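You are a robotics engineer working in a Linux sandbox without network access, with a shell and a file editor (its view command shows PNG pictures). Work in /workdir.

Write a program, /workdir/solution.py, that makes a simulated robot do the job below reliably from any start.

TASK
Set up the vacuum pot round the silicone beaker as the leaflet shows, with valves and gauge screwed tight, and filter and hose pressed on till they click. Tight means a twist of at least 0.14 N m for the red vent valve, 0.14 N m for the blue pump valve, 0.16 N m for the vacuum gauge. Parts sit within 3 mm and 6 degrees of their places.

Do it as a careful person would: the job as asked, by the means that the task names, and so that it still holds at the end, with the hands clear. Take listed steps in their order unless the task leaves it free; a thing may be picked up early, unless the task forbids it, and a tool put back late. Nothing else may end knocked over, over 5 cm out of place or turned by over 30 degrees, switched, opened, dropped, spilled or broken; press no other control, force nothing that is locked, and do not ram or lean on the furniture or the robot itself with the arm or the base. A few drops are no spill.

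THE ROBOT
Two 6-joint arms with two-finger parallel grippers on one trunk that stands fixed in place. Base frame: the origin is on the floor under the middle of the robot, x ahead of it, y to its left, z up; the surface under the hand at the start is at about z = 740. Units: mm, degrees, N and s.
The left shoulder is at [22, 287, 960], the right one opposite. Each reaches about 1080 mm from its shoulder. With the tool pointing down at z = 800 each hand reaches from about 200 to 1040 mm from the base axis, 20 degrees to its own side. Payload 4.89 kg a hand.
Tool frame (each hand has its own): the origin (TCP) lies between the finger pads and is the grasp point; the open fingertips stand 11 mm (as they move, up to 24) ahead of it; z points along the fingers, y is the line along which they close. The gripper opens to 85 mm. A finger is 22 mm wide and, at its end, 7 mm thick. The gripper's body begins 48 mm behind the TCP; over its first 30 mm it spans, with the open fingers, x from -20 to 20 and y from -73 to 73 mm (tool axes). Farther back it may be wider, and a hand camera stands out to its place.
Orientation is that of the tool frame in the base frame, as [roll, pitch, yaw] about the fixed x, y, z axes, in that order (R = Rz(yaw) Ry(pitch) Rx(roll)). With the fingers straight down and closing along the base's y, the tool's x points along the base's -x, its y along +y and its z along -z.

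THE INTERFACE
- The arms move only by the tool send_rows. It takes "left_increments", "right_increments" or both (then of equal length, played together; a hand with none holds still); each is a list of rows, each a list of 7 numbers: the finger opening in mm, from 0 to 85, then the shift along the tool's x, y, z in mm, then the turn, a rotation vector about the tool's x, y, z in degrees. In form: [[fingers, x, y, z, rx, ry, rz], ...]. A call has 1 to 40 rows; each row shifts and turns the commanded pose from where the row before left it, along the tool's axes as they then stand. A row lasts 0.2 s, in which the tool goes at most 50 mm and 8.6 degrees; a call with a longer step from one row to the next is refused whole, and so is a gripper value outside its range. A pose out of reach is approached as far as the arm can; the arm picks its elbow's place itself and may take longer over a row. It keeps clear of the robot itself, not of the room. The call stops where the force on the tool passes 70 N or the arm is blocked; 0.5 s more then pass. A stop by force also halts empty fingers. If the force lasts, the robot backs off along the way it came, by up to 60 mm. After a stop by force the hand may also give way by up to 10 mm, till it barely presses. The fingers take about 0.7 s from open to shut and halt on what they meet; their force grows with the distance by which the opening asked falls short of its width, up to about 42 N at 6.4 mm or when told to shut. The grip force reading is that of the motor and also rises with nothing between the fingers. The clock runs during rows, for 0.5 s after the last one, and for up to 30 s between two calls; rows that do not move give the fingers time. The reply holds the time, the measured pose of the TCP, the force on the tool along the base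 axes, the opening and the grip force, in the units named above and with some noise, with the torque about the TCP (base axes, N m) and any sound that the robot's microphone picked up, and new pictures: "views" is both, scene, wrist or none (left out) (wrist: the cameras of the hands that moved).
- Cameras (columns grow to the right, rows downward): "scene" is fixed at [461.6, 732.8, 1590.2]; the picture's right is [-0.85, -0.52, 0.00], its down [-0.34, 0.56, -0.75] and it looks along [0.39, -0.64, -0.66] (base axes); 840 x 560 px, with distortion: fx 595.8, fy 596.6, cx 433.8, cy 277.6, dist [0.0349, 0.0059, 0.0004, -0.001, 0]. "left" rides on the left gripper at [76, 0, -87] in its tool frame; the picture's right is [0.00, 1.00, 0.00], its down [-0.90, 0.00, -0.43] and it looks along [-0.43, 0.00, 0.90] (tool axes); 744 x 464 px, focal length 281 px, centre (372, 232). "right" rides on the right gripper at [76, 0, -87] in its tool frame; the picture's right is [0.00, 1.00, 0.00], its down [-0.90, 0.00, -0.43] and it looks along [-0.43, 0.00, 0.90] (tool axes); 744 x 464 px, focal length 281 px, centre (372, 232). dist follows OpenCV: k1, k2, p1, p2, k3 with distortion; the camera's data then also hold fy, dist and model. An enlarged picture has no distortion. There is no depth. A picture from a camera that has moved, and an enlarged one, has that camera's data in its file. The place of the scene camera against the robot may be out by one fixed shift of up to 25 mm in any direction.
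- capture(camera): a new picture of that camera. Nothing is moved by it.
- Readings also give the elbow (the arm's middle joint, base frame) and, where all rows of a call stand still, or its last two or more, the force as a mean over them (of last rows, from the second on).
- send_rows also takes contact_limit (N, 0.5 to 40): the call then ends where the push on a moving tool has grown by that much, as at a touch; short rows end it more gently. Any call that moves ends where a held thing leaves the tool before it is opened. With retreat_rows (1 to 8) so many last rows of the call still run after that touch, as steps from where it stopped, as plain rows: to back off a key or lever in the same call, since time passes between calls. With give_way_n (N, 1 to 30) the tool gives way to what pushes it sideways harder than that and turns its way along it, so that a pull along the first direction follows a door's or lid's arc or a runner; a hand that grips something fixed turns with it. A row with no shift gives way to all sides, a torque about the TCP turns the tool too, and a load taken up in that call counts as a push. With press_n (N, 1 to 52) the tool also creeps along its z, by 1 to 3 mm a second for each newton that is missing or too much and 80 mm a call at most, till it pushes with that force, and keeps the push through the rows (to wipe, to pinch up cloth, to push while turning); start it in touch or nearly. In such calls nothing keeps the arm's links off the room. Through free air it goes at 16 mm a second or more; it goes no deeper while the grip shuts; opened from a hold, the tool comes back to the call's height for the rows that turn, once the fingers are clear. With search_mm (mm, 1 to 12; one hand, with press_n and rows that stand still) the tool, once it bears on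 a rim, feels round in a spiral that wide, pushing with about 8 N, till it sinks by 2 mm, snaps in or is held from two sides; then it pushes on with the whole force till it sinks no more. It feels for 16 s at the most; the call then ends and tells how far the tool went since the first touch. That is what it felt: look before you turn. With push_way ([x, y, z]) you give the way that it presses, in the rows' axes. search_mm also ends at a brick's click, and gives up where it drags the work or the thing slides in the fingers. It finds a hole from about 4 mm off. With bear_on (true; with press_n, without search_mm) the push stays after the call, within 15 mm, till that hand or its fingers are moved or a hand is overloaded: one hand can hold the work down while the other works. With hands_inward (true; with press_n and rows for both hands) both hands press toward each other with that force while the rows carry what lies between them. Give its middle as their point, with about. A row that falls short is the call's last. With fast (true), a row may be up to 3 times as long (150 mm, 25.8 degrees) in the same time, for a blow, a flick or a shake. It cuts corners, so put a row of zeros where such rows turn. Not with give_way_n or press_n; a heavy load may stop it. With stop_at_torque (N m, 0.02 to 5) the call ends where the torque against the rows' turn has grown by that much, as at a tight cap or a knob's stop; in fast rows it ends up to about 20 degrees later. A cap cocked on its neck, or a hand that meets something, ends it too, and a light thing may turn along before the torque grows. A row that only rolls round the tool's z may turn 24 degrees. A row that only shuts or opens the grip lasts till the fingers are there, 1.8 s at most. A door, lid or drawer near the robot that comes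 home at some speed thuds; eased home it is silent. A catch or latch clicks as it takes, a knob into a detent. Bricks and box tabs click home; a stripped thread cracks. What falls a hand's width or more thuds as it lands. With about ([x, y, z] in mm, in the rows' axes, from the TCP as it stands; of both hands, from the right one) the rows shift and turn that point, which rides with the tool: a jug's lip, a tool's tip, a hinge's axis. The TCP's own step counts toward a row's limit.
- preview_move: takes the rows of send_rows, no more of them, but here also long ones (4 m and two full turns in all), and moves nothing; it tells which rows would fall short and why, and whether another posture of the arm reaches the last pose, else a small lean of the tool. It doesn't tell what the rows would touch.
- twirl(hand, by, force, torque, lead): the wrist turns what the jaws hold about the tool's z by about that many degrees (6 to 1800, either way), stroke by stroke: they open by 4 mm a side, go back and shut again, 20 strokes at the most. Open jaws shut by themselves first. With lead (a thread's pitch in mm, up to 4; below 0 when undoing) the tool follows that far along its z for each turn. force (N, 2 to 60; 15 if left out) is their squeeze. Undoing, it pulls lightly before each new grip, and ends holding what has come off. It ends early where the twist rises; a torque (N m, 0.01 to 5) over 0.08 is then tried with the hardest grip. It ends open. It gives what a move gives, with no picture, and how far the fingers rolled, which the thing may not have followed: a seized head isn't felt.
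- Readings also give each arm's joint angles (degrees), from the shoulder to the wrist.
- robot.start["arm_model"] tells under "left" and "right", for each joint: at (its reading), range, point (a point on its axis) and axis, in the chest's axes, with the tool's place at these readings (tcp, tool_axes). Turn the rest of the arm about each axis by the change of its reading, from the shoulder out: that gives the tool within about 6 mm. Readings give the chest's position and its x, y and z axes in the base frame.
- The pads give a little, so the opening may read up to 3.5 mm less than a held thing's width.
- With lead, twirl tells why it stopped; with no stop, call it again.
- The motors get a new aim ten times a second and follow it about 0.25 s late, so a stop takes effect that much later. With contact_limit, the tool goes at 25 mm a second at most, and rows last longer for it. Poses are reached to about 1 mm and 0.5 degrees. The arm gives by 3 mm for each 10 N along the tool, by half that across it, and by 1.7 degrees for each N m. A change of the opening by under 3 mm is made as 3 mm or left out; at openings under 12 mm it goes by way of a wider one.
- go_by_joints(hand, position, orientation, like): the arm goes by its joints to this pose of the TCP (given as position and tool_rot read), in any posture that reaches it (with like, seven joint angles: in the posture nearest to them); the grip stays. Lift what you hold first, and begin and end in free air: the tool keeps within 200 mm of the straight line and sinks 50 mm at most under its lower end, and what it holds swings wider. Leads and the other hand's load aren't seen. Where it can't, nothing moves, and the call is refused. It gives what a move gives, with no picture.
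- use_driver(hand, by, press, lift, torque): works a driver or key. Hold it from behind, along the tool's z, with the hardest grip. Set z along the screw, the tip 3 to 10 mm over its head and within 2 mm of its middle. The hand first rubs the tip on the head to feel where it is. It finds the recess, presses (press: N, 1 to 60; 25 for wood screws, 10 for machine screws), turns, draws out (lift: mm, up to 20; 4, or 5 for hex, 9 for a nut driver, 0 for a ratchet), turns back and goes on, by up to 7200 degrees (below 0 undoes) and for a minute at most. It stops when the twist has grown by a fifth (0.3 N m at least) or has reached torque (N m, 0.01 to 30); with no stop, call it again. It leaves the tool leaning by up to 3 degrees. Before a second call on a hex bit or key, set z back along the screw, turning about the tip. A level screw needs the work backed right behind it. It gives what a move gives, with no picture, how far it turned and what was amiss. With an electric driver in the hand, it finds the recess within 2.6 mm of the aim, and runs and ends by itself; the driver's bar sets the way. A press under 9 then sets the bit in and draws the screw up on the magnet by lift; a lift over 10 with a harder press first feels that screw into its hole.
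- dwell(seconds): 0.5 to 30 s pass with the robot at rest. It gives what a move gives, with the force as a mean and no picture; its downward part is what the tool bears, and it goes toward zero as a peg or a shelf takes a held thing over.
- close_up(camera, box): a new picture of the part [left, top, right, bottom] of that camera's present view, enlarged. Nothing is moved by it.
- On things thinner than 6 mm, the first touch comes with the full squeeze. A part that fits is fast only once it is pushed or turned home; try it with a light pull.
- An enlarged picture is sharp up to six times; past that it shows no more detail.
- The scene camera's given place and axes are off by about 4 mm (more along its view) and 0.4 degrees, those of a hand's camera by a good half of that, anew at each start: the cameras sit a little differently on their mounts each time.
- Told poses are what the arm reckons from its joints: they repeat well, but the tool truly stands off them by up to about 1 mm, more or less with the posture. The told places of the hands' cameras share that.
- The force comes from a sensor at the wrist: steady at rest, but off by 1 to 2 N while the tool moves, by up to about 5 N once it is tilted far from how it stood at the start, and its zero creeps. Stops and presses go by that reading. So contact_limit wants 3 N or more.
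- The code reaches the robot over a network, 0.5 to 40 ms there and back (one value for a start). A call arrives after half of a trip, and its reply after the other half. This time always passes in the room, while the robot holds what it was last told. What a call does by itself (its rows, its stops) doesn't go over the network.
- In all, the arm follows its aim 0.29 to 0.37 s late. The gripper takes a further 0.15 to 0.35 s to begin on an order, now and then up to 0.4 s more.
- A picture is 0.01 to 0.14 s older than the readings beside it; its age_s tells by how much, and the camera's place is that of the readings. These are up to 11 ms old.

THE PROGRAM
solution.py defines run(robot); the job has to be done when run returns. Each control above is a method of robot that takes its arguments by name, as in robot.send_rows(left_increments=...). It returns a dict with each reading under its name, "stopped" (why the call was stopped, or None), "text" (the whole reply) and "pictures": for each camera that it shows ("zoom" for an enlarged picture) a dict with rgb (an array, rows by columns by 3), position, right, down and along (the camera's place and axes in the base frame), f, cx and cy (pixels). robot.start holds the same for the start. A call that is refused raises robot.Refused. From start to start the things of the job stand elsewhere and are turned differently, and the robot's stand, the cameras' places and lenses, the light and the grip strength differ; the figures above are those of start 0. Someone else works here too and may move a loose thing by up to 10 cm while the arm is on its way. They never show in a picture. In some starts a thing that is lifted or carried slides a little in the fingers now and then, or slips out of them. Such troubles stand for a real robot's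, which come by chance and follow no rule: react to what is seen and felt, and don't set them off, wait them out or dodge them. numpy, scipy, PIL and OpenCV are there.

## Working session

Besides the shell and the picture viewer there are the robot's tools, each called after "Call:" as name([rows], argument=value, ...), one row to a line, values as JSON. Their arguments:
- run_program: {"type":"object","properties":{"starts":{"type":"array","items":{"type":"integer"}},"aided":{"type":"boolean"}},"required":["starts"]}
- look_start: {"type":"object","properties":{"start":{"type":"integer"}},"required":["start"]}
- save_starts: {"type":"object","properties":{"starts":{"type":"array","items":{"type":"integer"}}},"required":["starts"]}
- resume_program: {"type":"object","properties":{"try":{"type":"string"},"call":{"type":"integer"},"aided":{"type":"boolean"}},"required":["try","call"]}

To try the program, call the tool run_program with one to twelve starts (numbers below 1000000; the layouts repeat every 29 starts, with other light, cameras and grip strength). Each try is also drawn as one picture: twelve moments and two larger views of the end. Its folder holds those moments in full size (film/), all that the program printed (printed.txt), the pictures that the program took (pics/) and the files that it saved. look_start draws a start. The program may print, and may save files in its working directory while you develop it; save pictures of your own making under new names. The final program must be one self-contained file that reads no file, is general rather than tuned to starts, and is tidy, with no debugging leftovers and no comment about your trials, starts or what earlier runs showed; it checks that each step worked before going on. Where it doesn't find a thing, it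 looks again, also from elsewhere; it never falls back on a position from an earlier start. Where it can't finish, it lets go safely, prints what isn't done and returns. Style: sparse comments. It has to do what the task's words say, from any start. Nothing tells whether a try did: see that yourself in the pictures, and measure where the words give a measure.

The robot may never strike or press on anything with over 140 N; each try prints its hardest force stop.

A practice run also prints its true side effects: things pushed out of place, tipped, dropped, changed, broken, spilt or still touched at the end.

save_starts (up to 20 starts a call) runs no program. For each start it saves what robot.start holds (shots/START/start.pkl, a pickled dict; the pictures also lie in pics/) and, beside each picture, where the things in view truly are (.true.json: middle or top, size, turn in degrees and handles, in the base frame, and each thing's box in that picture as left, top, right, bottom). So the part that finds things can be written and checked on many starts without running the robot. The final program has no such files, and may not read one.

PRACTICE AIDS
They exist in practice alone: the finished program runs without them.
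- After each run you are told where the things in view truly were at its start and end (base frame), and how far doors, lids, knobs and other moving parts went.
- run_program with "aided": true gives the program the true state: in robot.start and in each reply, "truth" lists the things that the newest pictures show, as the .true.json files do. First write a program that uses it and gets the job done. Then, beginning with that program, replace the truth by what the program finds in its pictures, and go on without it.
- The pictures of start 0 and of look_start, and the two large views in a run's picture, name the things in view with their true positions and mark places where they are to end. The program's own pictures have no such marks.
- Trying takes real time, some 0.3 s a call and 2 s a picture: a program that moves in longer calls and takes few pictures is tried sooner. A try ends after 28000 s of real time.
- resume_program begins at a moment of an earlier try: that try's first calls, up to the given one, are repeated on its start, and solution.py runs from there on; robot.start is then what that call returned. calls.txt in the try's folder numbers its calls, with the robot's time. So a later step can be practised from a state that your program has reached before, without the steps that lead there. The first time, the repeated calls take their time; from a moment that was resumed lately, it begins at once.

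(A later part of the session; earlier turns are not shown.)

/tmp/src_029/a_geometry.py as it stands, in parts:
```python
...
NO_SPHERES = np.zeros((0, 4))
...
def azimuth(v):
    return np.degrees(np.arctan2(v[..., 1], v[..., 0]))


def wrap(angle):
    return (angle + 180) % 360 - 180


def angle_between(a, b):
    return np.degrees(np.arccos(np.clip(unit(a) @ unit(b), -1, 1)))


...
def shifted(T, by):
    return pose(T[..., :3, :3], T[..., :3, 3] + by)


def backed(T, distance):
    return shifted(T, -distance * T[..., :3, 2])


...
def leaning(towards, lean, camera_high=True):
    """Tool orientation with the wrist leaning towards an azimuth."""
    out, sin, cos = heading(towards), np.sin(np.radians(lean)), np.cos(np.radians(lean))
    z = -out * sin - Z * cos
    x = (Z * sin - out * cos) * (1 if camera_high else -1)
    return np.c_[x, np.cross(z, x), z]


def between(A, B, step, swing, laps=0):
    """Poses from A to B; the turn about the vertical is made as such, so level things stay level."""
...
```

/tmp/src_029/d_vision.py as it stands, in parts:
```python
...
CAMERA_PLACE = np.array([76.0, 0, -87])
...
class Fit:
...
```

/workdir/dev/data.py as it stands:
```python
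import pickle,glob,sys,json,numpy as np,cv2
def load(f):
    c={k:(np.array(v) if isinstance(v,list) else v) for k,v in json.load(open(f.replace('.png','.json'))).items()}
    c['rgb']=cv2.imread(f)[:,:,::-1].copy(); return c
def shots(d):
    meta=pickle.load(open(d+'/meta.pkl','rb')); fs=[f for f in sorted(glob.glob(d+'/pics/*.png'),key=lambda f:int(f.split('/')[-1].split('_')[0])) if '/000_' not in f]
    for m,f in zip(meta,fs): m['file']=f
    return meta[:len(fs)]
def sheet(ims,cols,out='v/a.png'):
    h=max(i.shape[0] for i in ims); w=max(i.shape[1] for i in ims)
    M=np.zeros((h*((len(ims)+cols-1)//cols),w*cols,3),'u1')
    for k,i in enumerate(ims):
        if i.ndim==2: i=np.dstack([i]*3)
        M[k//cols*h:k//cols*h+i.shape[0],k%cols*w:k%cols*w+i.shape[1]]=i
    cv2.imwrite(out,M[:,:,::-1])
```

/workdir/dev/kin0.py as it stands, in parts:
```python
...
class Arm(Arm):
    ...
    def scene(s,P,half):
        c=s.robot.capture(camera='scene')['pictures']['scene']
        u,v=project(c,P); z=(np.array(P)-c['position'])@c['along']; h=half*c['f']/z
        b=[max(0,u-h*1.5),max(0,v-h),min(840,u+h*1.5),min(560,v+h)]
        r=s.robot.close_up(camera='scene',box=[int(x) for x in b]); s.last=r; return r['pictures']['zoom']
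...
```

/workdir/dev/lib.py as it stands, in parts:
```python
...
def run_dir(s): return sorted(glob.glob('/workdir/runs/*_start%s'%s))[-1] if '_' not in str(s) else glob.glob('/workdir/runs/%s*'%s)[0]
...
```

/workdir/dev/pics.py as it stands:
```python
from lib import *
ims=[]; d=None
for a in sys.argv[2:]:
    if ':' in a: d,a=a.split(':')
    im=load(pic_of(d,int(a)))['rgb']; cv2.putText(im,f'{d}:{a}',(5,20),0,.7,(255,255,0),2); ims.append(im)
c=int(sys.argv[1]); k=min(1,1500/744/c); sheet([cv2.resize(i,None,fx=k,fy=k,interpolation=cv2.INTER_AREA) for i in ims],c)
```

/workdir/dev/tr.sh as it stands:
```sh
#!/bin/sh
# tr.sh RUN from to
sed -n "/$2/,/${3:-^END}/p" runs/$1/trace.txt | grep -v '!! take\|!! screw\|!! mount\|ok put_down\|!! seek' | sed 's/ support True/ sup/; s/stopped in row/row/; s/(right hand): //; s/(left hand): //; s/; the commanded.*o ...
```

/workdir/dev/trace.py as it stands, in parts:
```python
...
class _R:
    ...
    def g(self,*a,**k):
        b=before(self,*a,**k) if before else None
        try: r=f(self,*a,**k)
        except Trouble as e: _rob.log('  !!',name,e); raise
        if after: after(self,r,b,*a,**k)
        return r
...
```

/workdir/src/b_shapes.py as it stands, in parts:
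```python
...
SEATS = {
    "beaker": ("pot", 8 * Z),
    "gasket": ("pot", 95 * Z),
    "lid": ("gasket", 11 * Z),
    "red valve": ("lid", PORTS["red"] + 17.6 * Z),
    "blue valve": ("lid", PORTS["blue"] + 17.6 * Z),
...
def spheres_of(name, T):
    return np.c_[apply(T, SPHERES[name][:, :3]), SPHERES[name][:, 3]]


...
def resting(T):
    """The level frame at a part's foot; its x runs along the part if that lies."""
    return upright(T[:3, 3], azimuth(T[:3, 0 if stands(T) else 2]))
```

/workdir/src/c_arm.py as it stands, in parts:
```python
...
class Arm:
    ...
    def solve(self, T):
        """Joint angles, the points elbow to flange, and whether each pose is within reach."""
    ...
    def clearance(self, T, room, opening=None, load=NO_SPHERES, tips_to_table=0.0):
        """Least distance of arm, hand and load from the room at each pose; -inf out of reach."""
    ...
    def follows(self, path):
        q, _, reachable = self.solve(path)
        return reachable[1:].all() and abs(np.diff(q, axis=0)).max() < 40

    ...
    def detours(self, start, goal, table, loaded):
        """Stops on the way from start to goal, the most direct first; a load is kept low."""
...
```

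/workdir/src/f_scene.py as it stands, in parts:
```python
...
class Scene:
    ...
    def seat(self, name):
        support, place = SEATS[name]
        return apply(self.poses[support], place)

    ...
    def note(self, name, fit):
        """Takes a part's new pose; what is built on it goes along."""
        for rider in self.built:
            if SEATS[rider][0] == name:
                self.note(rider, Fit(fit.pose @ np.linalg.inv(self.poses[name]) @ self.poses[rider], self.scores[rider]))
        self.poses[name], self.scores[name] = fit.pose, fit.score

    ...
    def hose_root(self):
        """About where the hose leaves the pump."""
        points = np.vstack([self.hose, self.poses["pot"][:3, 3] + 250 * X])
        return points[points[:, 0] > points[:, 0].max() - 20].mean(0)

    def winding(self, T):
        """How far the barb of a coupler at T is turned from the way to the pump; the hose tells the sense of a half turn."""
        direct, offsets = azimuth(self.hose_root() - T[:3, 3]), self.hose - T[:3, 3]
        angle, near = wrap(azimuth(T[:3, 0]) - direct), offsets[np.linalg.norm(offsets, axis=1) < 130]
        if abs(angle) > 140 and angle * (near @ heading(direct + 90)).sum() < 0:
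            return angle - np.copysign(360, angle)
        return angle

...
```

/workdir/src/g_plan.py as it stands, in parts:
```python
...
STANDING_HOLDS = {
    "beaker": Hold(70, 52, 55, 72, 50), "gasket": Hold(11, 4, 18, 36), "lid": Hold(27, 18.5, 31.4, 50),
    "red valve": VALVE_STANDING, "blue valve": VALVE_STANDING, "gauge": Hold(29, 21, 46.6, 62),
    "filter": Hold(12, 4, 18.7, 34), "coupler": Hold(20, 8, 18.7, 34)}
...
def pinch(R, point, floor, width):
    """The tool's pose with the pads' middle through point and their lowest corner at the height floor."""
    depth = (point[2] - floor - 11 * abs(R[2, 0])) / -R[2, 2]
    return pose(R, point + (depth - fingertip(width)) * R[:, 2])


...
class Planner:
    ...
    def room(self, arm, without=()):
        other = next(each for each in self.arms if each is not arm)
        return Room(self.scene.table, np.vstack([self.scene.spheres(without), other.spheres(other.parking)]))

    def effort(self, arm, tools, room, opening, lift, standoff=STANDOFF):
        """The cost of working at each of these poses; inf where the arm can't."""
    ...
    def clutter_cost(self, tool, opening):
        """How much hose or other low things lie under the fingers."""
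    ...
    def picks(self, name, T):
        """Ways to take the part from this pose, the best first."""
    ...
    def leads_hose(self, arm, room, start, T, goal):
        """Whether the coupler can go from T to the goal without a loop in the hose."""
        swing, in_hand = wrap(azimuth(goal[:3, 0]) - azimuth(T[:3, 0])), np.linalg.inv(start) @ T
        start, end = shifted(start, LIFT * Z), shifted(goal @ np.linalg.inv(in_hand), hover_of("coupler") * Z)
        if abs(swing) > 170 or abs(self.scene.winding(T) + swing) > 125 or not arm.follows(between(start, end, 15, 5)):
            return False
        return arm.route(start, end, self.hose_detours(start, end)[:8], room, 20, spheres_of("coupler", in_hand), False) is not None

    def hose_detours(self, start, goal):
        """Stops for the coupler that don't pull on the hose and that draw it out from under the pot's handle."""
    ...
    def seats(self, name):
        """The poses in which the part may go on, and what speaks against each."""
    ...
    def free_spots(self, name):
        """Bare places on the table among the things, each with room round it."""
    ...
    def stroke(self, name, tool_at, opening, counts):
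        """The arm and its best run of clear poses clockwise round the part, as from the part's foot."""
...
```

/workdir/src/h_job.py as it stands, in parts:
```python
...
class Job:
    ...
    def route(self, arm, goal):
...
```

```bash
cd /workdir && dev/tr.sh 030_start101 "PLAN beaker" "DONE beaker" | head -14; dev/tr.sh 030_start101 "DONE gauge"; dev/tr.sh 030_start94 "DONE gauge"
```

```text
[49 42] PLAN beaker left 0.7 w 55 72 pick lean 0 tw 15 hi place lean 0 tw 15 hi yaw 0
[54 63] locate 0.58 0.58 by [-1.1 -0.5 2.6] beaker [ 708.1 -118.8 879.1] yaw 0 TRUE [709, -118] 878.0 y-6 t0
[58 72] > left ['row 4 the held thing left the tool] F [-0.6 0.2 -0.4] w 50.4
[58 72] !! put_on the beaker has left the fingers
[63 81] ok review None
[67 83] ok seek None
[67 83] PLAN beaker left 0.7 w 55 72 pick lean 0 tw -165 hi place lean 0 tw -165 hi yaw 0
[72 102] locate 0.62 0.62 by [-0.8 0.9 0.4] beaker [ 700.3 -111.8 878.9] yaw 0 TRUE [701, -113] 878.0 y-10 t0
[76 110] took 0.63 shown 0.63 [-1. -0. -0.1] 0.6 w 56.0 beaker [ 700.4 -110.5 878.9] yaw 0 TRUE [700, -112] 907.0 y-10 t0 F [-1. -0.4 -1.5]
[79 118] held 0.61 [-1.3 0.1 0.6] 0.7 beaker [ 725.7 80.5 1011.5] yaw -0 tilt 0.1 TRUE [726, 79] 1010.0 y-10 t0
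[79 118] sup 0.65 by [-0.4 0.3 -2.4] seat [724.6 80.4 884.7] pot [724.6 80.4 876.7] yaw 89 TRUE [725, 80] 878.0 y-90 t0
[83 126] held 0.70 [0.1 0.1 0.4] 0.3 beaker [723.8 80.1 904.4] yaw -0 tilt 0.1 TRUE [724, 79] 903.0 y-10 t0
[83 126] sup 0.52 by [-0. 0.1 0.3] seat [724.6 80.5 885.1] pot [724.6 80.5 877.1] yaw 89 TRUE [725, 80] 878.0 y-90 t0
 [ 1.1 -0.1 1.9]
[343 739] DONE gauge cpu 95
[343 739] PLAN filter right 1.2 w 18.7 32 pick lean 45 tw -114 hi place lean 44 tw 165 lo yaw 165
[348 748] locate 0.90 0.90 by [-0.1 0.2 0.1] filter [ 709.6 -193.4 886.1] yaw -113 tilt 89.3 TRUE [709, -194] 878.0 y-113 t90
[352 755] took 0.65 shown 0.65 [-0. 0. -0.] 0.0 w 18.8 filter [ 710.1 -194. 886.1] yaw -113 tilt 89.3 TRUE [709, -194] 907.0 y160 t90 F [ 0.1 0.4 -1.1]
[356 771] held 0.60 [-0.3 -0.7 -0.3] 0.1 filter [ 725. 140.2 1109.9] yaw 165 tilt 0.6 TRUE [724, 140] 1111.0 y176 t1
[356 771] sup 0.76 0.73 by [ 1.1 0.4 -0.2] seat [ 727.6 141.1 1040.4] red valve [ 727.6 141.1 1000.7] yaw -0 TRUE [728, 141] 1002.0 y-170 t0
[360 776] held 0.67 [-0. -0.3 -0. ] 0.1 filter [ 728. 140.9 1063.4] yaw 165 tilt 0.2 TRUE [727, 141] 1064.0 y175 t1
[360 776] sup 0.70 0.71 by [-0.5 0.1 0.2] seat [ 727.1 141.2 1040.6] red valve [ 727.1 141.2 1000.9] yaw -0 TRUE [728, 141] 1002.0 y-170 t0
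 [ 1.4 7.5 13.9] [ 0.5 0.1 11.3]
[366 789] > right ['row 7 touch'] F [-1. 0.7 2.2] w 18.8
[368 794] pushed False [0.8 0.4 0.2] F [ 2.2 1.1 12. ]
[375 804] sup 0.72 0.70 by [-0.5 0.4 0.1] seat [ 726.6 141.6 1040.8] red valve [ 726.6 141.6 1001.1] yaw 0 TRUE [727, 141] 1002.0 y-170 t0
[375 804] inspect 0.72 0.70 0.60 0.62 off [ 0.1 -0.4 1.1] filter [ 726.7 141.2 1041.8] yaw 165 TRUE [727, 141] 1042.0 y176 t0
[375 804] STROKE filter left 1 lean 0 tw -0 hi
[380 817] sup 0.69 0.43 by [ 0.4 -0.7 0.8] seat [ 727. 140.8 1041.6] red valve [ 727. 140.8 1001.9] yaw -0 TRUE [727, 141] 1002.0 y-170 t0
[382 825] > left ['heard: snap'] F [-0.2 0.7 30.8] w 0.0
[383 827] ok press None
[383 827] DONE filter cpu 106
[383 827] PLAN coupler SHUNT [689.6 -61. 886.6] right 11.8 w 35.3 51.3 pick lean 45 tw 138 lo place lean 45 tw -87 lo yaw 93
[388 866] locate 0.68 0.71 by [ 2.3 -3.3 0.4] coupler [595.4 4.5 886. ] yaw 51 tilt 88.7 TRUE [597, 4] 878.0 y-41 t90
[392 874] took 0.64 shown 0.65 [-0. -0. -0.1] 0.2 w 36.0 coupler [596.6 3.5 886.2] yaw 52 tilt 89.2 TRUE [597, 3] 907.0 y-40 t90 F [-2. 1.3 -0.1]
[395 882] held 0.63 [-0. 0. 0.3] 0.2 coupler [672. -62.4 916.8] yaw -177 tilt 88.1 TRUE [673, -62] 907.0 y72 t89
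 [ -35.8 -81.7 -156. ]
[400 891] !! put_on the coupler now lies where it is easier to take
[404 898] ok review None
[404 898] PLAN coupler SHUNT [ 729.5 -156.4 886.6] right 6.1 w 18.7 32 pick lean 30 tw -53 hi place lean 30 tw -8 hi yaw 82
[407 919] locate 0.72 0.72 by [-0.8 0.2 0.1] coupler [667.4 -84.6 886.6] yaw 127 tilt 90.2 TRUE [672, -82] 877.0 y-139 t90
[411 926] took 0.63 shown 0.63 [ 0. 0. -0.] 0.0 w 18.8 coupler [667.2 -84.3 886.6] yaw 128 tilt 90.2 TRUE [671, -81] 907.0 y-142 t90 F [ 2.3 0.3 -1.8]
[414 930] held 0.72 [0. 0.1 0. ] 0.0 coupler [ 712.2 -153.8 916.1] yaw 172 tilt 89.9 TRUE [713, -149] 906.0 y-96 t90
 [ 4. -177.7 -155.7]
[419 939] !! put_on the coupler now lies where it is easier to take
[422 944] ok review None
[422 944] PLAN coupler right 1.2 w 18.7 32 pick lean 45 tw 155 hi place lean 44 tw -81 lo yaw -1
[425 953] locate 0.67 0.67 by [ 0.5 -2.2 0.1] coupler [ 706.4 -155.1 886.3] yaw 153 tilt 88.8 TRUE [708, -149] 877.0 y-113 t90
[429 960] took 0.84 shown 0.84 [ 0. 0. -0.] 0.0 w 19.2 coupler [ 705.8 -155.5 886.3] yaw 152 tilt 88.9 TRUE [708, -150] 907.0 y-119 t90 F [-2.4 0.7 0.1]
[432 968] held 0.79 [-0.6 0.2 -0.7] 0.1 coupler [ 725.4 20.5 1111.9] yaw -1 tilt 0.2 TRUE [731, 20] 1112.0 y-90 t2
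[432 968] sup 0.75 0.57 by [-0.4 -0.7 -1.3] seat [ 724.8 20.2 1041. ] blue valve [ 724.8 20.2 1001.3] yaw -0 TRUE [726, 21] 1002.0 y-60 t0
[436 973] held 0.79 [-0.1 -0.1 -0.1] 0.0 coupler [ 725.7 20. 1064.3] yaw -1 tilt 0.5 TRUE [732, 20] 1065.0 y-90 t2
[436 973] sup 0.59 0.54 by [ 0.5 -0.1 -0.3] seat [ 725.3 20.1 1040.8] blue valve [ 725.3 20.1 1001.1] yaw 0 TRUE [726, 21] 1002.0 y-60 t0
 [-7.7 -0.4 14.2] [-0.7 0.7 11.4]
[442 987] > right ['row 16 touch'] F [1.3 2.6 1.5] w 18.8
[444 990] > right ['row 12 touch'] F [2.2 1.6 1.8] w 18.8
[444 990] pushed False [-0.8 1.1 -0.2] F [2.2 1.6 1.8]
[451 999] sup 0.68 0.42 by [-0.1 -0.3 1. ] seat [ 725.2 19.8 1041.8] blue valve [ 725.2 19.8 1002.1] yaw -0 TRUE [725, 21] 1002.0 y-60 t0
[451 999] inspect 0.68 0.42 0.51 0.52 off [-0.2 2. -0.4] coupler [ 725. 21.8 1041.4] yaw -5 TRUE [729, 26] 1041.0 y-42 t5
[451 999] STROKE coupler right 1 lean 0 tw -0 hi
[454 1010] sup 0.75 0.42 by [-0.4 1.2 0.2] seat [ 724.8 21. 1042. ] blue valve [ 724.8 21. 1002.3] yaw -0 TRUE [725, 21] 1002.0 y-60 t0
[456 1018] > right ['heard: snap'] F [-2.1 -3.7 33.3] w 0.0
[457 1021] ok press None
[457 1021] DONE coupler cpu 383
[459 1025] END cpu 383
[350 749] DONE gauge cpu 105
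[350 749] PLAN filter SHUNT [726.9 161.6 886.9] left 7.8 w 36.0 52.0 pick lean 0 tw -53 hi place lean 0 tw -143 hi yaw -64
[355 769] locate 0.87 0.87 by [ 0.8 -1.4 -0.2] filter [833.7 28.3 886.7] yaw -142 tilt 89.7 TRUE [833, 29] 878.0 y-142 t90
[359 777] took 0.82 shown 0.81 [0. 0. 0.] 0.0 w 35.6 filter [833.3 28.4 886.7] yaw -143 tilt 89.6 TRUE [833, 29] 908.0 y0 t90 F [ 0.6 -0.4 -0.9]
[362 790] held 0.91 [-0.1 0.7 -0.6] 0.4 filter [716. 176.4 917. ] yaw 127 tilt 89.8 TRUE [717, 176] 906.0 y141 t92
 [ 134.7 153.5 -153.3]
[367 798] !! put_on the filter now lies where it is easier to take
[367 798] PLAN filter left 1.2 w 18.7 32 pick lean 45 tw 127 hi place lean 45 tw -180 lo yaw 180
[370 809] locate 0.83 0.83 by [-1. -1.9 -0.2] filter [715.1 174.1 886.7] yaw 127 tilt 89.6 TRUE [715, 175] 876.0 y-143 t90
[374 817] took 0.64 shown 0.64 [-0. 0. 0.] 0.0 w 18.5 filter [714.3 173.9 886.7] yaw 125 tilt 89.5 TRUE [715, 174] 906.0 y-145 t90 F [-0.8 -0.8 -0.9]
[378 835] held 0.58 [-0.9 -0.9 -1. ] 0.2 SLID filter [ 592.9 8.8 1111.4] yaw 180 tilt 0.4 TRUE [592, 9] 1110.0 y168 t1
[378 835] sup 0.74 0.70 by [ 2.2 -1.2 0.6] seat [ 594.7 7.1 1041.6] red valve [ 594.7 7.1 1001.9] yaw -1 TRUE [594, 8] 1002.0 y-171 t0
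[382 840] held 0.72 [ 0.2 -0.2 0.2] 0.0 filter [ 595.3 6.8 1064.9] yaw 180 tilt 0.1 TRUE [595, 7] 1064.0 y168 t1
[382 840] sup 0.65 0.70 by [ 0.2 -0. -0.1] seat [ 594.9 7.1 1041.5] red valve [ 594.9 7.1 1001.8] yaw -1 TRUE [594, 8] 1002.0 y-171 t0
 [ 0.3 6.8 14.6] [-0.4 0.3 10.8]
[388 854] > left ['row 15 touch'] F [-1.4 -0.5 0.5] w 18.5
[390 858] > left ['heard: snap', 'row 13 touch'] F [-1.4 1.9 0.5] w 18.7
[390 858] pushed True [-0.4 -0.2 0.1] F [-1.4 1.9 0.5]
[397 867] sup 0.66 0.44 by [-0.9 -0.5 0.9] seat [ 594.1 6.7 1042.4] red valve [ 594.1 6.7 1002.7] yaw -0 TRUE [594, 7] 1002.0 y-171 t0
[397 867] inspect 0.66 0.44 0.62 0.64 off [-0.2 0.1 -0.6] filter [ 593.9 6.8 1041.8] yaw -179 TRUE [594, 7] 1041.0 y168 t0
[397 867] DONE filter cpu 126
[397 867] PLAN coupler right 2.3 w 18.7 32 pick lean 45 tw 125 hi place lean 45 tw -74 lo yaw 5
[402 883] locate 0.68 0.67 by [ 0.6 -0.4 0.2] coupler [ 837.5 -256.9 886.7] yaw 125 tilt 90.6 TRUE [842, -254] 878.0 y-145 t90
[403 888] reached [ 1. 0.7 -0.4]
[406 891] took 0.58 shown 0.57 [ 0. -0.1 -0. ] 0.0 w 18.7 coupler [ 838.2 -256.1 886.7] yaw 125 tilt 90.7 TRUE [842, -254] 908.0 y28 t90 F [ 0.5 -1.8 -0.2]
[409 898] held 0.62 [-0.6 0.1 -0.6] 0.0 coupler [ 707.2 47.7 1112.3] yaw 5 tilt 0.1 TRUE [713, 47] 1112.0 y-82 t0
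[409 898] sup 0.76 0.65 by [-0.8 0.5 -0.5] seat [ 706.3 48.1 1042. ] blue valve [ 706.3 48.1 1002.3] yaw -1 TRUE [707, 48] 1002.0 y-170 t0
[413 904] held 0.59 [-0.3 -0.2 -0.3] 0.1 coupler [ 706.6 48.5 1065.5] yaw 5 tilt 0.1 TRUE [712, 48] 1065.0 y-82 t0
[413 904] sup 0.71 0.65 by [ 0.2 -0.1 0. ] seat [ 706.5 48. 1042.1] blue valve [ 706.5 48. 1002.4] yaw -1 TRUE [707, 48] 1002.0 y-170 t0
 [-6.6 -0.9 13.5] [-0.3 0.7 0.4]
[419 918] > right ['row 6 touch'] F [ 0. -1.1 4.4] w 18.7
[421 921] > right ['row 12 touch'] F [ 0. -0.8 4.7] w 18.7
[421 921] pushed False [-0.4 0.7 0.3] F [ 0. -0.8 4.7]
[428 930] sup 0.70 0.56 by [-0.2 0.3 0.5] seat [ 706.3 48.3 1042.6] blue valve [ 706.3 48.3 1002.9] yaw -0 TRUE [707, 48] 1002.0 y-170 t0
[428 930] inspect 0.70 0.56 0.58 0.59 off [ 0.2 1.7 -0.7] coupler [ 706.5 50. 1041.9] yaw -0 TRUE [713, 48] 1041.0 y-87 t6
[428 930] STROKE coupler right 1 lean 0 tw -0 hi
[431 942] sup 0.67 0.48 by [ 0.4 -0.3 -1. ] seat [ 706.7 48. 1041.6] blue valve [ 706.7 48. 1001.9] yaw -1 TRUE [707, 48] 1002.0 y-170 t0
[433 950] > right ['heard: snap'] F [-4.2 -3.1 33.8] w 0.0
[434 952] ok press None
[434 952] DONE coupler cpu 135
[436 959] END cpu 135
```

```bash
cd /workdir && grep -n "locate.*coupler\|  0.*coupler" runs/030_start92/trace.txt | sed 's/  */ /g' | cut -c1-150; cat > dev/t_c.py <<'E'
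from lib import *
class R: start=pickle.load(open('shots/0/start.pkl','rb'))
def dd(t): return 'lean %.0f tw %.0f %s'%(angle_between(t[:3,2],-Z),azimuth(-t[:3,2]) if t[2,2]>-.999 else azimuth(-t[:3,0]),'hi' if t[2,0]>=-1e-6 else 'lo')
def scene_at(d,upto):
    S=Scene(); S.__dict__.update(pickle.load(open(run_dir(d)+'/scene.pkl','rb'))); arms=[Arm(R,'left'),Arm(R,'right')]; P=Planner(S,arms)
    for name in SEATS:
        if name==upto: break
        S.note(name,Fit(P.seats(name)[0][0],.5)); S.built.append(name)
    return S,P
if __name__=='__main__':
    S,P=scene_at(sys.argv[1],'coupler'); T=S.poses['coupler']
    print(T[:3,3],azimuth(T[:3,2]),azimuth(T[:3,0]),S.seat('coupler'),S.hose_root(),S.winding(T))
    goals,costs=P.seats('coupler')
    for pick in P.picks('coupler',T)[:14]:
        arm=pick.arm; st=resting(T)@pick.grasp.tool; tools=goals@np.linalg.inv(T)@st; room=P.room(arm,['coupler'])
        e=P.effort(arm,tools,room,pick.grasp.hold.opening,70)+costs; ok=(tools[:,2,2]<.1)&(tools[:,2,:3]@CAMERA_PLACE>-5)
        print(arm.name,'%.1f'%pick.cost,'cl %.1f'%P.clutter_cost(st,pick.grasp.hold.opening),dd(st),pick.grasp.hold.opening,' '.join('%.0f:%.1f:%d%d'%(azimuth(g[:3,0]),c,arm.follows(between(shifted(st,30*Z),shifted(t,70*Z),15,5)),P.leads_hose(arm,room,st,T,g)) for g,c,o,t in zip(goals,e,ok,tools) if o and np.isfinite(c)))
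    print(np.array(P.free_spots('coupler')).round())
E
python dev/t_c.py 030_start92; grep -n -A12 "^5[5-8] \|^ *5[5-8][:.]" runs/030_start101/calls.txt | cut -c1-200 | head -20
```

```text
8:[45 49] 0.67 coupler [832. 47.7 885.5] yaw -83 tilt 90.1 TRUE [827.0, 46.0] 878.0 y8.0 t90
126:[372 856] locate 0.69 0.69 by [-0.2 -3.3 0.2] coupler [831.8 44.4 887.1] yaw -83 tilt 90.3 TRUE [827.0, 46.0] 878.0 y8.0 t90
127:[376 863] took 0.81 shown 0.82 [-0.5 -0.2 0.1] 0.2 w 19.1 coupler [831.6 42.4 887.2] yaw -83 tilt 90.4 TRUE [827.0, 44.0] 908.0 y30.0 t90 F [ 0.4 
128:[379 871] held 0.78 [ 1.8 0.2 -0.5] 0.2 coupler [770.5 261. 917.2] yaw 52 tilt 90.0 TRUE [773.0, 256.0] 907.0 y-79.0 t90
134:[391 919] locate 0.68 0.73 by [ 1.5 -4.6 0.3] coupler [817.4 239.3 887.1] yaw -41 tilt 90.1 TRUE [812.0, 238.0] 877.0 y54.0 t90
135:[395 927] took 0.77 shown 0.78 [-0.1 0. -0.1] 0.2 w 18.9 coupler [817.4 238.2 887.1] yaw -41 tilt 90.0 TRUE [813.0, 236.0] 907.0 y-127.0 t90 F [ 0
142:[410 981] locate 0.72 0.72 by [ 2.2 -2.8 0.1] coupler [813.5 291.3 887. ] yaw -5 tilt 89.4 TRUE [811.0, 287.0] 877.0 y88.0 t90
143:[414 989] took 0.74 shown 0.74 [-0. 0. -0.] 0.1 w 18.9 coupler [814.6 290.3 887. ] yaw -6 tilt 89.3 TRUE [813.0, 286.0] 907.0 y84.0 t90 F [ 0.9 0.
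144:[417 994] held 0.60 [-0.1 0.1 -0.1] 0.0 coupler [833.9 328.2 917.3] yaw 84 tilt 89.8 TRUE [839.0, 326.0] 904.0 y150.0 t94
150:[429 1016] locate 0.53 0.53 by [-0.5 -1.7 -0.2] coupler [868.9 327.1 886.8] yaw -25 tilt 89.5 TRUE [867.0, 323.0] 877.0 y69.0 t90
151:[433 1024] took 0.57 shown 0.57 [ 0. 0. -0.] 0.1 w 18.9 coupler [868.5 325.5 886.8] yaw -24 tilt 89.6 TRUE [867.0, 322.0] 907.0 y65.0 t90 F [ 1.2 
152:[436 1028] held 0.53 [ 0.1 -0.3 0.1] 0.1 coupler [776.3 269.4 917.8] yaw -71 tilt 89.3 TRUE [772.0, 268.0] 907.0 y21.0 t90
158:[448 1074] locate 0.78 0.78 by [ 2.3 -2.5 0.1] coupler [787.7 264.1 887. ] yaw -5 tilt 89.6 TRUE [785.0, 260.0] 877.0 y85.0 t90
166:[467 1136] locate 0.72 0.75 by [ 2.5 -3.1 0.1] coupler [838.5 307.9 886.8] yaw -15 tilt 89.1 TRUE [835.0, 304.0] 877.0 y78.0 t90
167:[471 1143] took 0.72 shown 0.72 [-0. 0. -0.] 0.0 w 18.9 coupler [839.4 307.1 886.9] yaw -15 tilt 89.1 TRUE [837.0, 303.0] 906.0 y71.0 t90 F [ 1.4 
168:[474 1149] held 0.76 [ 0.5 0.7 -0.1] 2.4 SLID coupler [838.9 333.5 917.7] yaw 74 tilt 91.5 TRUE [844.0, 331.0] 906.0 y137.0 t93
174:[486 1173] locate 0.54 0.53 by [-0.8 -1.7 -0.1] coupler [866.3 329.5 886.8] yaw -25 tilt 89.7 TRUE [865.0, 325.0] 877.0 y68.0 t90
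175:[490 1181] took 0.51 shown 0.51 [ 0. 0. -0.] 0.1 w 18.9 coupler [866.8 328.9 886.9] yaw -25 tilt 89.9 TRUE [865.0, 324.0] 907.0 y67.0 t90 F [ 1.8 
176:[493 1184] held 0.47 [ 0.3 -0.3 0.3] 0.1 coupler [776.9 269.6 916. ] yaw -71 tilt 89.8 TRUE [773.0, 268.0] 905.0 y21.0 t90
182:[505 1231] locate 0.73 0.77 by [ 1.9 -2.6 0.1] coupler [788.6 262.6 887. ] yaw -5 tilt 89.7 TRUE [786.0, 259.0] 877.0 y84.0 t90
183:[509 1239] took 0.72 shown 0.73 [-0.1 0. -0. ] 0.1 w 18.9 coupler [789.9 260.9 887.1] yaw -5 tilt 89.7 TRUE [789.0, 257.0] 907.0 y83.0 t90 F [ 1.4
190:[524 1293] locate 0.76 0.76 by [ 1.8 -3.1 0.1] coupler [831.2 305.4 887.1] yaw -11 tilt 89.8 TRUE [829.0, 302.0] 877.0 y82.0 t90
191:[528 1301] took 0.76 shown 0.76 [-0. 0. -0.] 0.1 w 18.9 coupler [832. 304. 887.1] yaw -10 tilt 89.8 TRUE [830.0, 300.0] 907.0 y80.0 t90 F [ 1. 0.7
198:[543 1331] locate 0.53 0.52 by [-0.1 -1.4 -0.2] coupler [871.5 330.4 886.7] yaw -26 tilt 89.3 TRUE [870.0, 326.0] 877.0 y67.0 t90
200:[550 1342] held 0.55 [ 0.2 -0.1 0.2] 0.0 coupler [776.8 270.1 916.4] yaw -71 tilt 89.5 TRUE [773.0, 269.0] 905.0 y19.0 t90
206:[562 1389] locate 0.77 0.77 by [ 2.3 -2.8 0.1] coupler [787.7 261.3 887. ] yaw -6 tilt 89.6 TRUE [785.0, 257.0] 877.0 y84.0 t90
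207:[566 1396] took 0.75 shown 0.75 [-0.1 0. -0. ] 0.1 w 18.9 coupler [789.9 260.5 887.1] yaw -6 tilt 89.6 TRUE [789.0, 256.0] 907.0 y81.0 t90 F [ 0.7
214:[577 1440] locate 0.69 0.68 by [ 1.2 -2.2 0. ] coupler [799.5 269. 886.8] yaw -3 tilt 89.5 TRUE [799.0, 265.0] 877.0 y90.0 t90
215:[581 1448] took 0.74 shown 0.74 [-0. 0. 0.] 0.1 w 18.9 coupler [801. 267.3 886.8] yaw -2 tilt 89.4 TRUE [800.0, 263.0] 906.0 y88.0 t90 F [-0.7 0.3
[829.76  65.19 885.53] -82.68446823314835 -172.68131586748103 [ 653.81  -29.31 1039.26] [1131.36  -21.74  884.2 ] -156.60298012420648
left 0.4 cl 0.0 lean 45 tw 97 hi 32 
left 0.4 cl 0.0 lean 45 tw 97 lo 32 
right 0.4 cl 0.0 lean 45 tw -83 hi 32 -1:0.7:00 14:2.1:00 29:2.9:00 44:3.8:00 -166:11.6:10 -106:7.5:10 -91:6.5:10 -76:5.7:10 -61:4.8:10 -46:4.0:10 -31:3.1:10 -16:2.3:00
right 0.4 cl 0.0 lean 45 tw -83 lo 32 -1:0.7:00 14:2.1:10 29:2.9:10 44:3.8:00 -106:7.5:10 -91:6.6:10 -46:4.0:00 -31:3.1:00 -16:2.3:00
left 0.7 cl 0.0 lean 30 tw 97 hi 32 
left 0.7 cl 0.0 lean 30 tw 97 lo 32 
right 0.7 cl 0.0 lean 30 tw -83 hi 32 
right 0.7 cl 0.0 lean 30 tw -83 lo 32 -1:1.1:00 14:2.4:00 29:3.0:00 44:4.0:00 -106:7.9:10 -91:6.9:10 -46:4.2:00 -31:3.2:00 -16:2.5:00
left 1.1 cl 0.0 lean 15 tw 97 hi 32 
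left 1.1 cl 0.0 lean 15 tw 97 lo 32 
right 1.2 cl 0.0 lean 15 tw -83 hi 32 
right 1.2 cl 0.0 lean 15 tw -83 lo 32 29:3.2:00 -91:7.5:10 -46:4.8:00 -31:3.4:00
left 1.3 cl 0.0 lean 0 tw -83 hi 32 
left 1.3 cl 0.0 lean 0 tw 97 hi 32 
[[ 726.  194.  876.]
 [ 780.  134.  876.]
 [ 704. -146.  876.]
 [ 770.  262.  876.]
 [ 824.  202.  876.]
 [ 846.   88.  876.]
 [ 826.  320.  876.]
 [ 756.  -84.  876.]]
55:55 67.6 s send_rows
56:56 69.5 s send_rows
57:57 69.5 s close_up
58:58 71.8 s send_rows
59-59 76.0 s send_rows
60-60 77.0 s send_rows
61-61 79.5 s send_rows
62-62 80.6 s send_rows
63-63 80.6 s close_up
64-64 82.3 s send_rows
65-65 83.4 s send_rows
66-66 83.4 s close_up
67-67 83.6 s close_up
68-68 91.8 s send_rows
69-69 92.9 s send_rows
70-70 100.4 s send_rows
```

```bash
cd /workdir && cat > /tmp/t.py <<'E'
import sys; sys.path.insert(0,'/workdir/dev')
from t_c import *
S,P=scene_at('030_start92','coupler'); T=S.poses['coupler']
goals,costs=P.seats('coupler'); pick=P.picks('coupler',T)[2]; arm=pick.arm; st=resting(T)@pick.grasp.tool; room=P.room(arm,['coupler'])
g=goals[np.argmin(abs(wrap(azimuth(goals[:,:3,0])+31)))]; ih=np.linalg.inv(st)@T; a=shifted(st,30*Z); b=shifted(g@np.linalg.inv(ih),70*Z); ld=spheres_of('coupler',ih)
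print(S.hose[np.linalg.norm((S.hose - S.poses['pot'][:3,3])[:, :2], axis=1) < 130].shape)
for k,w in enumerate(P.hose_detours(a,b)[:60]):
    p=np.concatenate([between(a,w[0],15,5),between(w[0],b,15,5)]); c=arm.clearance(p,room,20,ld); q=arm.solve(p)[0]
    print(k,w[0][:3,3].round(),dd(w[0]),arm.follows(p),c.min().round(),c.argmin(),len(p),q[c.argmin()].round(),arm.route(a,b,[w],room,20,ld,False) is not None)
E
python /tmp/t.py | head -40
```

```text
(12, 3)
0 [ 832.  -56. 1130.] lean 0 tw -11 lo False -inf 4 34 [13. 72.  0. 62. 60. 71.] False
1 [ 857.    1. 1130.] lean 0 tw -11 lo False -inf 3 34 [13. 74.  0. 66. 56. 76.] False
2 [ 832.   -6. 1130.] lean 0 tw -11 lo False -inf 3 34 [13. 70.  6. 69. 56. 76.] False
3 [ 876.   19. 1130.] lean 0 tw -11 lo False -inf 3 34 [13. 74.  0. 66. 56. 77.] False
4 [ 832. -106. 1130.] lean 0 tw -11 lo False -inf 4 34 [12. 72.  0. 62. 60. 70.] False
5 [ 857.   88. 1130.] lean 0 tw -11 lo False -inf 3 34 [14. 74.  0. 67. 56. 78.] False
6 [ 882.   44. 1130.] lean 0 tw -11 lo False -inf 3 34 [14. 74.  0. 67. 56. 77.] False
7 [ 882.  -42. 1130.] lean 0 tw -11 lo False -inf 3 34 [12. 74.  0. 65. 56. 76.] False
8 [ 876.   69. 1130.] lean 0 tw -11 lo False -inf 3 35 [14. 74.  0. 67. 56. 78.] False
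9 [ 832.   44. 1130.] lean 0 tw -11 lo False -inf 3 34 [14. 74.  0. 66. 56. 77.] False
10 [ 832.  -56. 1130.] lean 42 tw -78 hi False -inf 15 48 [ 6. 61.  5. 57. 51. 77.] False
11 [ 832.  -56. 1130.] lean 45 tw -119 lo False -inf 4 47 [14. 74.  0. 65. 59. 73.] False
12 [ 807.    1. 1130.] lean 0 tw -11 lo False -inf 4 34 [14. 72.  0. 63. 59. 73.] False
13 [ 857.    1. 1130.] lean 42 tw -78 hi False -inf 10 47 [ 9. 64.  8. 71. 47. 88.] False
14 [ 857.    1. 1130.] lean 45 tw -119 lo False -inf 3 49 [13. 71.  9. 73. 56. 77.] False
15 [ 919.   -6. 1130.] lean 0 tw -11 lo False -inf 2 36 [12. 71.  9. 74. 53. 80.] False
16 [ 832.   -6. 1130.] lean 42 tw -78 hi False -inf 13 47 [ 8. 60.  9. 66. 48. 86.] False
17 [ 832.   -6. 1130.] lean 45 tw -119 lo False -inf 4 47 [14. 74.  0. 65. 59. 73.] False
18 [ 832. -156. 1130.] lean 0 tw -11 lo False -inf 5 36 [11. 71.  0. 60. 61. 68.] False
19 [ 907.  -85. 1130.] lean 0 tw -11 lo False -inf 3 35 [12. 74.  0. 65. 57. 75.] False
20 [ 882.  131. 1130.] lean 0 tw -11 lo False -inf 2 37 [14. 73.  4. 72. 53. 82.] False
21 [ 876.   19. 1130.] lean 42 tw -78 hi False -inf 8 47 [10. 66.  9. 75. 47. 90.] False
22 [ 876.   19. 1130.] lean 45 tw -119 lo False -inf 3 50 [13. 75.  0. 68. 56. 77.] False
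23 [ 832. -106. 1130.] lean 42 tw -78 hi False -inf 18 50 [ 3. 62.  0. 50. 55. 69.] False
24 [ 832. -106. 1130.] lean 45 tw -119 lo False -inf 4 48 [13. 74.  0. 65. 60. 72.] False
25 [ 932.   44. 1130.] lean 0 tw -11 lo False -inf 2 38 [13. 75.  0. 70. 53. 81.] False
26 [ 832.   94. 1130.] lean 0 tw -11 lo False -inf 3 34 [14. 74.  0. 67. 56. 78.] False
27 [ 919.   94. 1130.] lean 0 tw -11 lo False -inf 2 38 [13. 75.  0. 70. 53. 82.] False
28 [ 782.  -42. 1130.] lean 0 tw -11 lo False -inf 4 34 [13. 66. 12. 68. 60. 72.] False
29 [ 857.   88. 1130.] lean 42 tw -78 hi False -inf 8 47 [13. 71.  0. 74. 47. 94.] False
30 [ 857.   88. 1130.] lean 45 tw -119 lo False -inf 3 51 [14. 75.  0. 68. 56. 78.] False
31 [ 882.   44. 1130.] lean 42 tw -78 hi False -inf 7 47 [11. 67. 10. 78. 47. 92.] False
32 [ 882.   44. 1130.] lean 45 tw -119 lo False -inf 3 51 [14. 75.  0. 68. 56. 77.] False
33 [ 882.  -42. 1130.] lean 42 tw -78 hi False -inf 10 48 [ 7. 68.  0. 65. 47. 85.] False
34 [ 882.  -42. 1130.] lean 45 tw -119 lo False -inf 3 50 [13. 72.  7. 71. 56. 76.] False
35 [ 876.   69. 1130.] lean 42 tw -78 hi False -inf 7 47 [12. 68.  8. 78. 47. 93.] False
36 [ 876.   69. 1130.] lean 45 tw -119 lo False -inf 3 52 [14. 75.  0. 68. 56. 77.] False
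37 [ 832.   44. 1130.] lean 42 tw -78 hi False -inf 11 47 [12. 62. 11. 73. 47. 91.] False
38 [ 832.   44. 1130.] lean 45 tw -119 lo False -inf 3 48 [14. 70. 11. 74. 56. 77.] False
```

```bash
cd /workdir && grep -H "left the tool\|thud" runs/02[6-9]*/trace.txt runs/030*/trace.txt | sed 's/stopped in //; s/the commanded pose is now the measured one//; s/runs.//; s/.trace.txt//; s/  */ /g' | grep -v '!!' | cut -c1-150; for s in 029_start94 030_start94; do dev/tr.sh $s "PLAN beaker" "DONE beaker" | head -4; done; grep -h "took.*beaker" runs/0[23]*/trace.txt | sed 's/  */ /g' | cut -c1-140
```

```text
027_start87:[110 148] > left ['row 4 (left hand): the held thing left the tool; '] F [ 0.3 0. -0.3] w 0.0
027_start87:[162 248] > right ['row 5 (right hand): the held thing left the tool; '] F [-1. -0.4 -2.8] w 0.0
027_start87:[163 250] > right ['heard: thud, thud, thud, thud'] F [-0.5 -0.1 -1.6] w 85.2
029_start92:[483 1069] > right ['heard: thud', 'row 32 (right hand): the held thing left the tool; '] F [-0.7 -0.8 -1.5] w 0.0
029_start92:[527 1176] > right ['row 39 (right hand): the held thing left the tool; '] F [ 0. -0.2 -1.4] w 0.0
029_start92:[539 1198] > right ['row 4 (right hand): the held thing left the tool; '] F [-0.4 -1.5 -0.1] w 0.0
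029_start92:[550 1219] > right ['row 4 (right hand): the held thing left the tool; '] F [-0.7 -1.5 -1.1] w 0.0
029_start94:[724 1459] > left ['heard: thud'] F [ 0.1 -0.2 -0.3] w 34.3
030_start101:[58 72] > left ['row 4 (left hand): the held thing left the tool; '] F [-0.6 0.2 -0.4] w 50.4
030_start92:[330 739] > right ['row 18 (right hand): the held thing left the tool; '] F [-1.1 -0.9 -1.3] w 0.0
030_start92:[567 1400] > left ['row 14 (left hand): the held thing left the tool; '] F [0.6 2.1 0.3] w 0.0
030_start94:[64 76] > right ['row 4 (right hand): the held thing left the tool; '] F [ 0.2 0. -0.4] w 46.8
[59 58] PLAN beaker right 0.7 w 55 72 pick lean 0 tw -60 hi place lean 0 tw -60 hi yaw 0
[62 71] locate 0.65 0.65 by [-0.6 1.4 2.6] beaker [ 712.1 -188.2 879.6] yaw 0 TRUE [713, -190] 878.0 y-90 t0
[66 79] took 0.66 shown 0.65 [ 0.3 -0.1 0.4] 0.3 w 56.4 beaker [ 712.5 -187.7 879.6] yaw 0 TRUE [713, -189] 907.0 y-90 t0 F [ 0.4 -0.3 -0.8]
[69 86] held 0.67 [-1.4 0. 0.3] 0.7 SLID beaker [ 652.1 26.6 1008.6] yaw 0 tilt 0.7 TRUE [653, 26] 1007.0 y-90 t0
[57 52] PLAN beaker right 0.7 w 55 72 pick lean 0 tw 120 hi place lean 0 tw 120 hi yaw 0
[60 68] locate 0.63 0.63 by [0.2 0.1 2.7] beaker [ 712.6 -189.5 879.6] yaw 0 TRUE [713, -190] 878.0 y-90 t0
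[64 76] > right ['row 4 the held thing left the tool] F [ 0.2 0. -0.4] w 46.8
[64 76] !! put_on the beaker has left the fingers
[68 72] took 0.48 w 55.2 beaker [630.9 118.6 876.1] yaw 0 tilt 0.0 TRUE [633.0, 114.0] 908.0 y72.0 t0 F [ 0.6 0.3 -1.8]
[76 81] took 0.69 w 55.5 beaker [ 736.7 -134.5 878.2] yaw 0 tilt 0.0 TRUE [736.0, -135.0] 907.0 y6.0 t0 F [-0.8 -0.5 -1.8]
[74 76] took 0.54 w 55.9 beaker [ 643.7 -176.5 876.6] yaw 0 tilt 0.0 TRUE [638.0, -177.0] 908.0 y-96.0 t0 F [ 0.4 -0.7 -1.5]
[53 66] took 0.53 w 56.1 beaker [810.4 -70.2 876. ] yaw 0 tilt 0.0 TRUE [808.0, -70.0] 907.0 y138.0 t0 F [ 0.3 -0.1 -0.9]
[64 70] took 0.58 w 56.4 beaker [633.9 115. 879.4] yaw 0 tilt 0.0 TRUE [633.0, 115.0] 908.0 y71.0 t0 F [ 0.5 -0.2 -1.3]
[70 70] took 0.64 w 56.0 beaker [ 695. -183.8 877.4] yaw 0 tilt 0.0 TRUE [694.0, -183.0] 907.0 y8.0 t0 F [-0.4 -0.2 -1.2]
[70 76] took 0.61 w 56.0 beaker [ 693.2 -182.6 878.1] yaw 0 tilt 0.0 TRUE [695.0, -183.0] 907.0 y8.0 t0 F [-0.1 0.2 -1.2]
[71 82] took 0.62 w 55.9 beaker [ 639.3 -175.7 879.2] yaw 0 tilt 0.0 TRUE [638.0, -177.0] 907.0 y-96.0 t0 F [ 0.2 -0.5 -1.6]
[67 78] took 0.64 shown 0.63 [-0.4 0.3 -0.5] 0.5 w 56.0 beaker [ 694.7 -184.4 878.1] yaw 0 tilt 0.0 TRUE [694.0, -183.0] 908.0 y8.0 t0 F [-0
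[69 83] took 0.61 shown 0.60 [0. 0. 0.3] 0.3 w 55.9 beaker [ 640. -175.4 879.8] yaw 0 tilt 0.0 TRUE [639.0, -176.0] 908.0 y-96.0 t0 F [ 0.1 
[52 75] took 0.66 shown 0.66 [-0.4 0. 0.2] 0.1 w 56.5 beaker [810.5 -69.4 879.1] yaw 0 tilt 0.0 TRUE [809.0, -69.0] 907.0 y138.0 t0 F [ 0.2 
[66 79] took 0.66 shown 0.65 [ 0.3 -0.1 0.4] 0.3 w 56.4 beaker [ 712.5 -187.7 879.6] yaw 0 tilt 0.0 TRUE [713.0, -189.0] 907.0 y-90.0 t0 F [
[76 110] took 0.63 shown 0.63 [-1. -0. -0.1] 0.6 w 56.0 beaker [ 700.4 -110.5 878.9] yaw 0 tilt 0.0 TRUE [700.0, -112.0] 907.0 y-10.0 t0 F [
[72 83] took 0.60 shown 0.60 [-0.2 -0.2 0.2] 0.2 w 56.1 beaker [ 652. -176.4 879.3] yaw 0 tilt 0.0 TRUE [653.0, -176.0] 907.0 y-173.0 t0 F [
[52 73] took 0.66 shown 0.66 [-0.5 0.1 0.5] 0.1 w 56.5 beaker [810. -69.9 879.4] yaw 0 tilt 0.0 TRUE [809.0, -69.0] 907.0 y138.0 t0 F [ 0.2 
[78 101] took 0.66 shown 0.66 [ 0.3 -0.1 0.3] 0.3 w 56.4 beaker [ 718.1 -184. 879.6] yaw 0 tilt 0.0 TRUE [719.0, -185.0] 908.0 y-86.0 t0 F [
```

```bash
cd /workdir && rm -f v/a.png; python dev/pics.py 3 030_start101:54 57 72 75; python - <<'E'
import pickle
print([m['call'] for m in pickle.load(open('/workdir/runs/030_start101/views.pkl','rb'))][30:60], [(m['call'],m['opening']) for m in pickle.load(open('/workdir/runs/030_start101/views.pkl','rb')) if 50<m['call']<80])
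E
```

```text
[41, 42, 43, 46, 47, 48, 49, 54, 57, 63, 66, 67, 72, 75, 79, 83, 89, 92, 95, 98, 102, 106, 112, 115, 118, 121, 126, 130, 136, 139] [(54, 72.4), (57, 55.6), (63, 85.3), (66, 85.3), (67, 85.3), (72, 72.4), (75, 56.0), (79, 56.0)]
```

View /workdir/v/a.png

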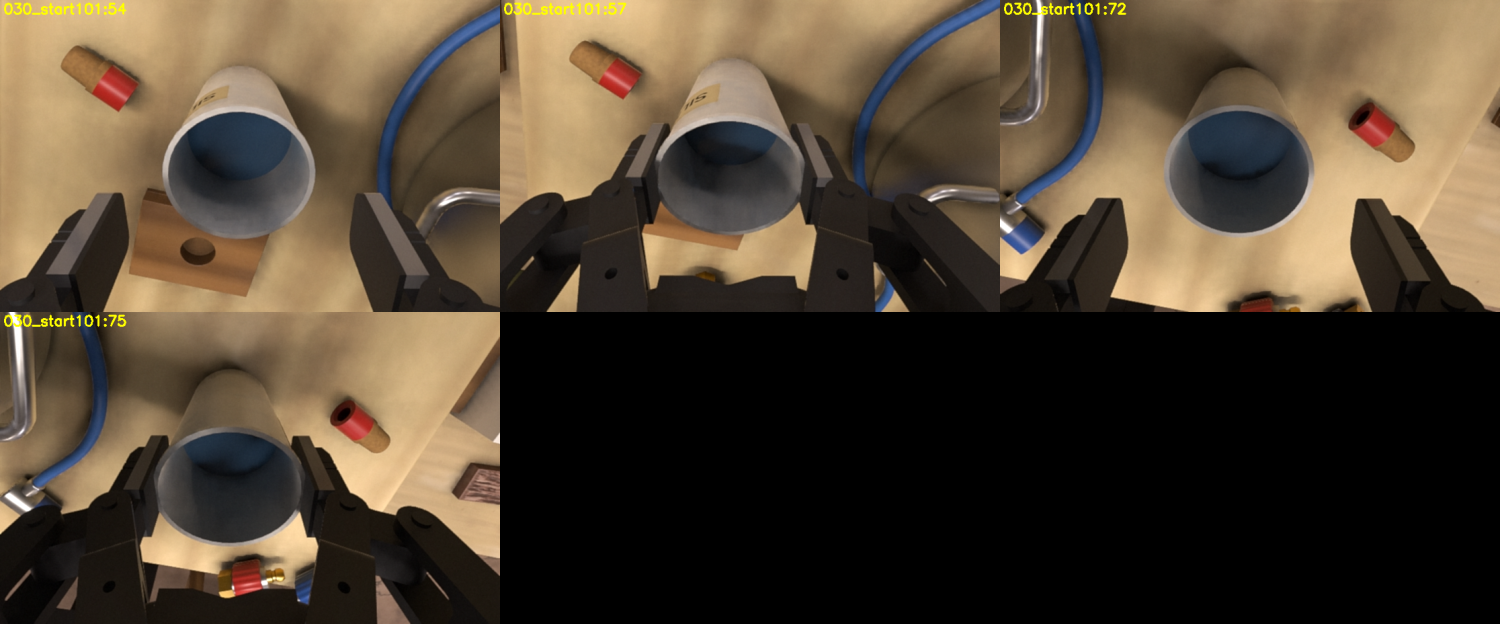

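```bash
cd /workdir && cat > /tmp/t.py <<'E'
import sys; sys.path.insert(0,'/workdir/dev')
from t_c import *
S,P=scene_at('030_start90','gauge'); name='blue valve'; S.poses[name]=shifted(S.poses[name],6*Z); hold=STANDING_HOLDS[name]
arm,tools=P.stroke(name,lambda lean: pinch(leaning(0, lean), hold.at * Z, hold.floor, hold.width),hold.opening,[31,25,19,13,7]); print(arm.name,len(tools),dd(tools[0]))
room=P.room(arm)
for k in (22,0):
  g=backed(shifted(tools[k],S.poses[name][:3,3]),30); print(g[:3,3],arm.solve(g[None])[0],arm.clearance(g[None],room,42))
  for i,w in enumerate(arm.detours(arm.parking,g,S.table,0)):
    if i>11: break
    st=[arm.parking]+w+[g]; 
    print(i,[ (arm.follows(between(A,B,15,5)), arm.clearance(between(A,B,15,5),room,42).min().round()) for A,B in zip(st,st[1:])], arm.route(arm.parking,g,[w],room,42,NO_SPHERES) is not None)
E
python /tmp/t.py; tail -12 runs/030_start90/trace.txt | cut -c1-150; tail -5 runs/030_start90/calls.txt
```

```text
left 31 lean 0 tw 72 hi
[ 793.32   22.84 1077.54] [[ 19.19  55.16  17.51  72.66  90.   -84.81]] [16.56]
[246 476] STROKE blue valve left 31 lean 0 tw 72 hi
[246 476]   !! screw no clear way for the left arm
[246 476] STROKE blue valve left 31 lean 0 tw 72 hi
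[246 476]   !! screw no clear way for the left arm
[246 476] STROKE blue valve left 31 lean 0 tw 72 hi
[246 476]   !! screw no clear way for the left arm
[246 476] STROKE blue valve left 31 lean 0 tw 72 hi
[246 476]   !! screw no clear way for the left arm
[246 476] STROKE blue valve left 31 lean 0 tw 72 hi
[246 476]   !! screw no clear way for the left arm
[246 476]   !! mount no clear way for the left arm
[246 476] END cpu 141
242 465.2 s send_rows
243 466.9 s send_rows
244 468.1 s send_rows
245 474.6 s send_rows
246 475.7 s send_rowsTraceback (most recent call last):
  File "/tmp/t.py", line 11, in <module>
    print(i,[ (arm.follows(between(A,B,15,5)), arm.clearance(between(A,B,15,5),room,42).min().round()) for A,B in zip(st,st[1:])], arm.route(arm.parking,g,[w],room,42,NO_SPHERES) is not None)
               ~~~~~~~~~~~^^^^^^^^^^^^^^^^^^^
  File "/workdir/src/c_arm.py", line 113, in follows
    return reachable[1:].all() and abs(np.diff(q, axis=0)).max() < 40
                                   ~~~~~~~~~~~~~~~~~~~~~~~~~~~^^
    return umr_maximum(a, axis, None, out, keepdims, initial, where)
ValueError: zero-size array to reduction operation maximum which has no identity
```

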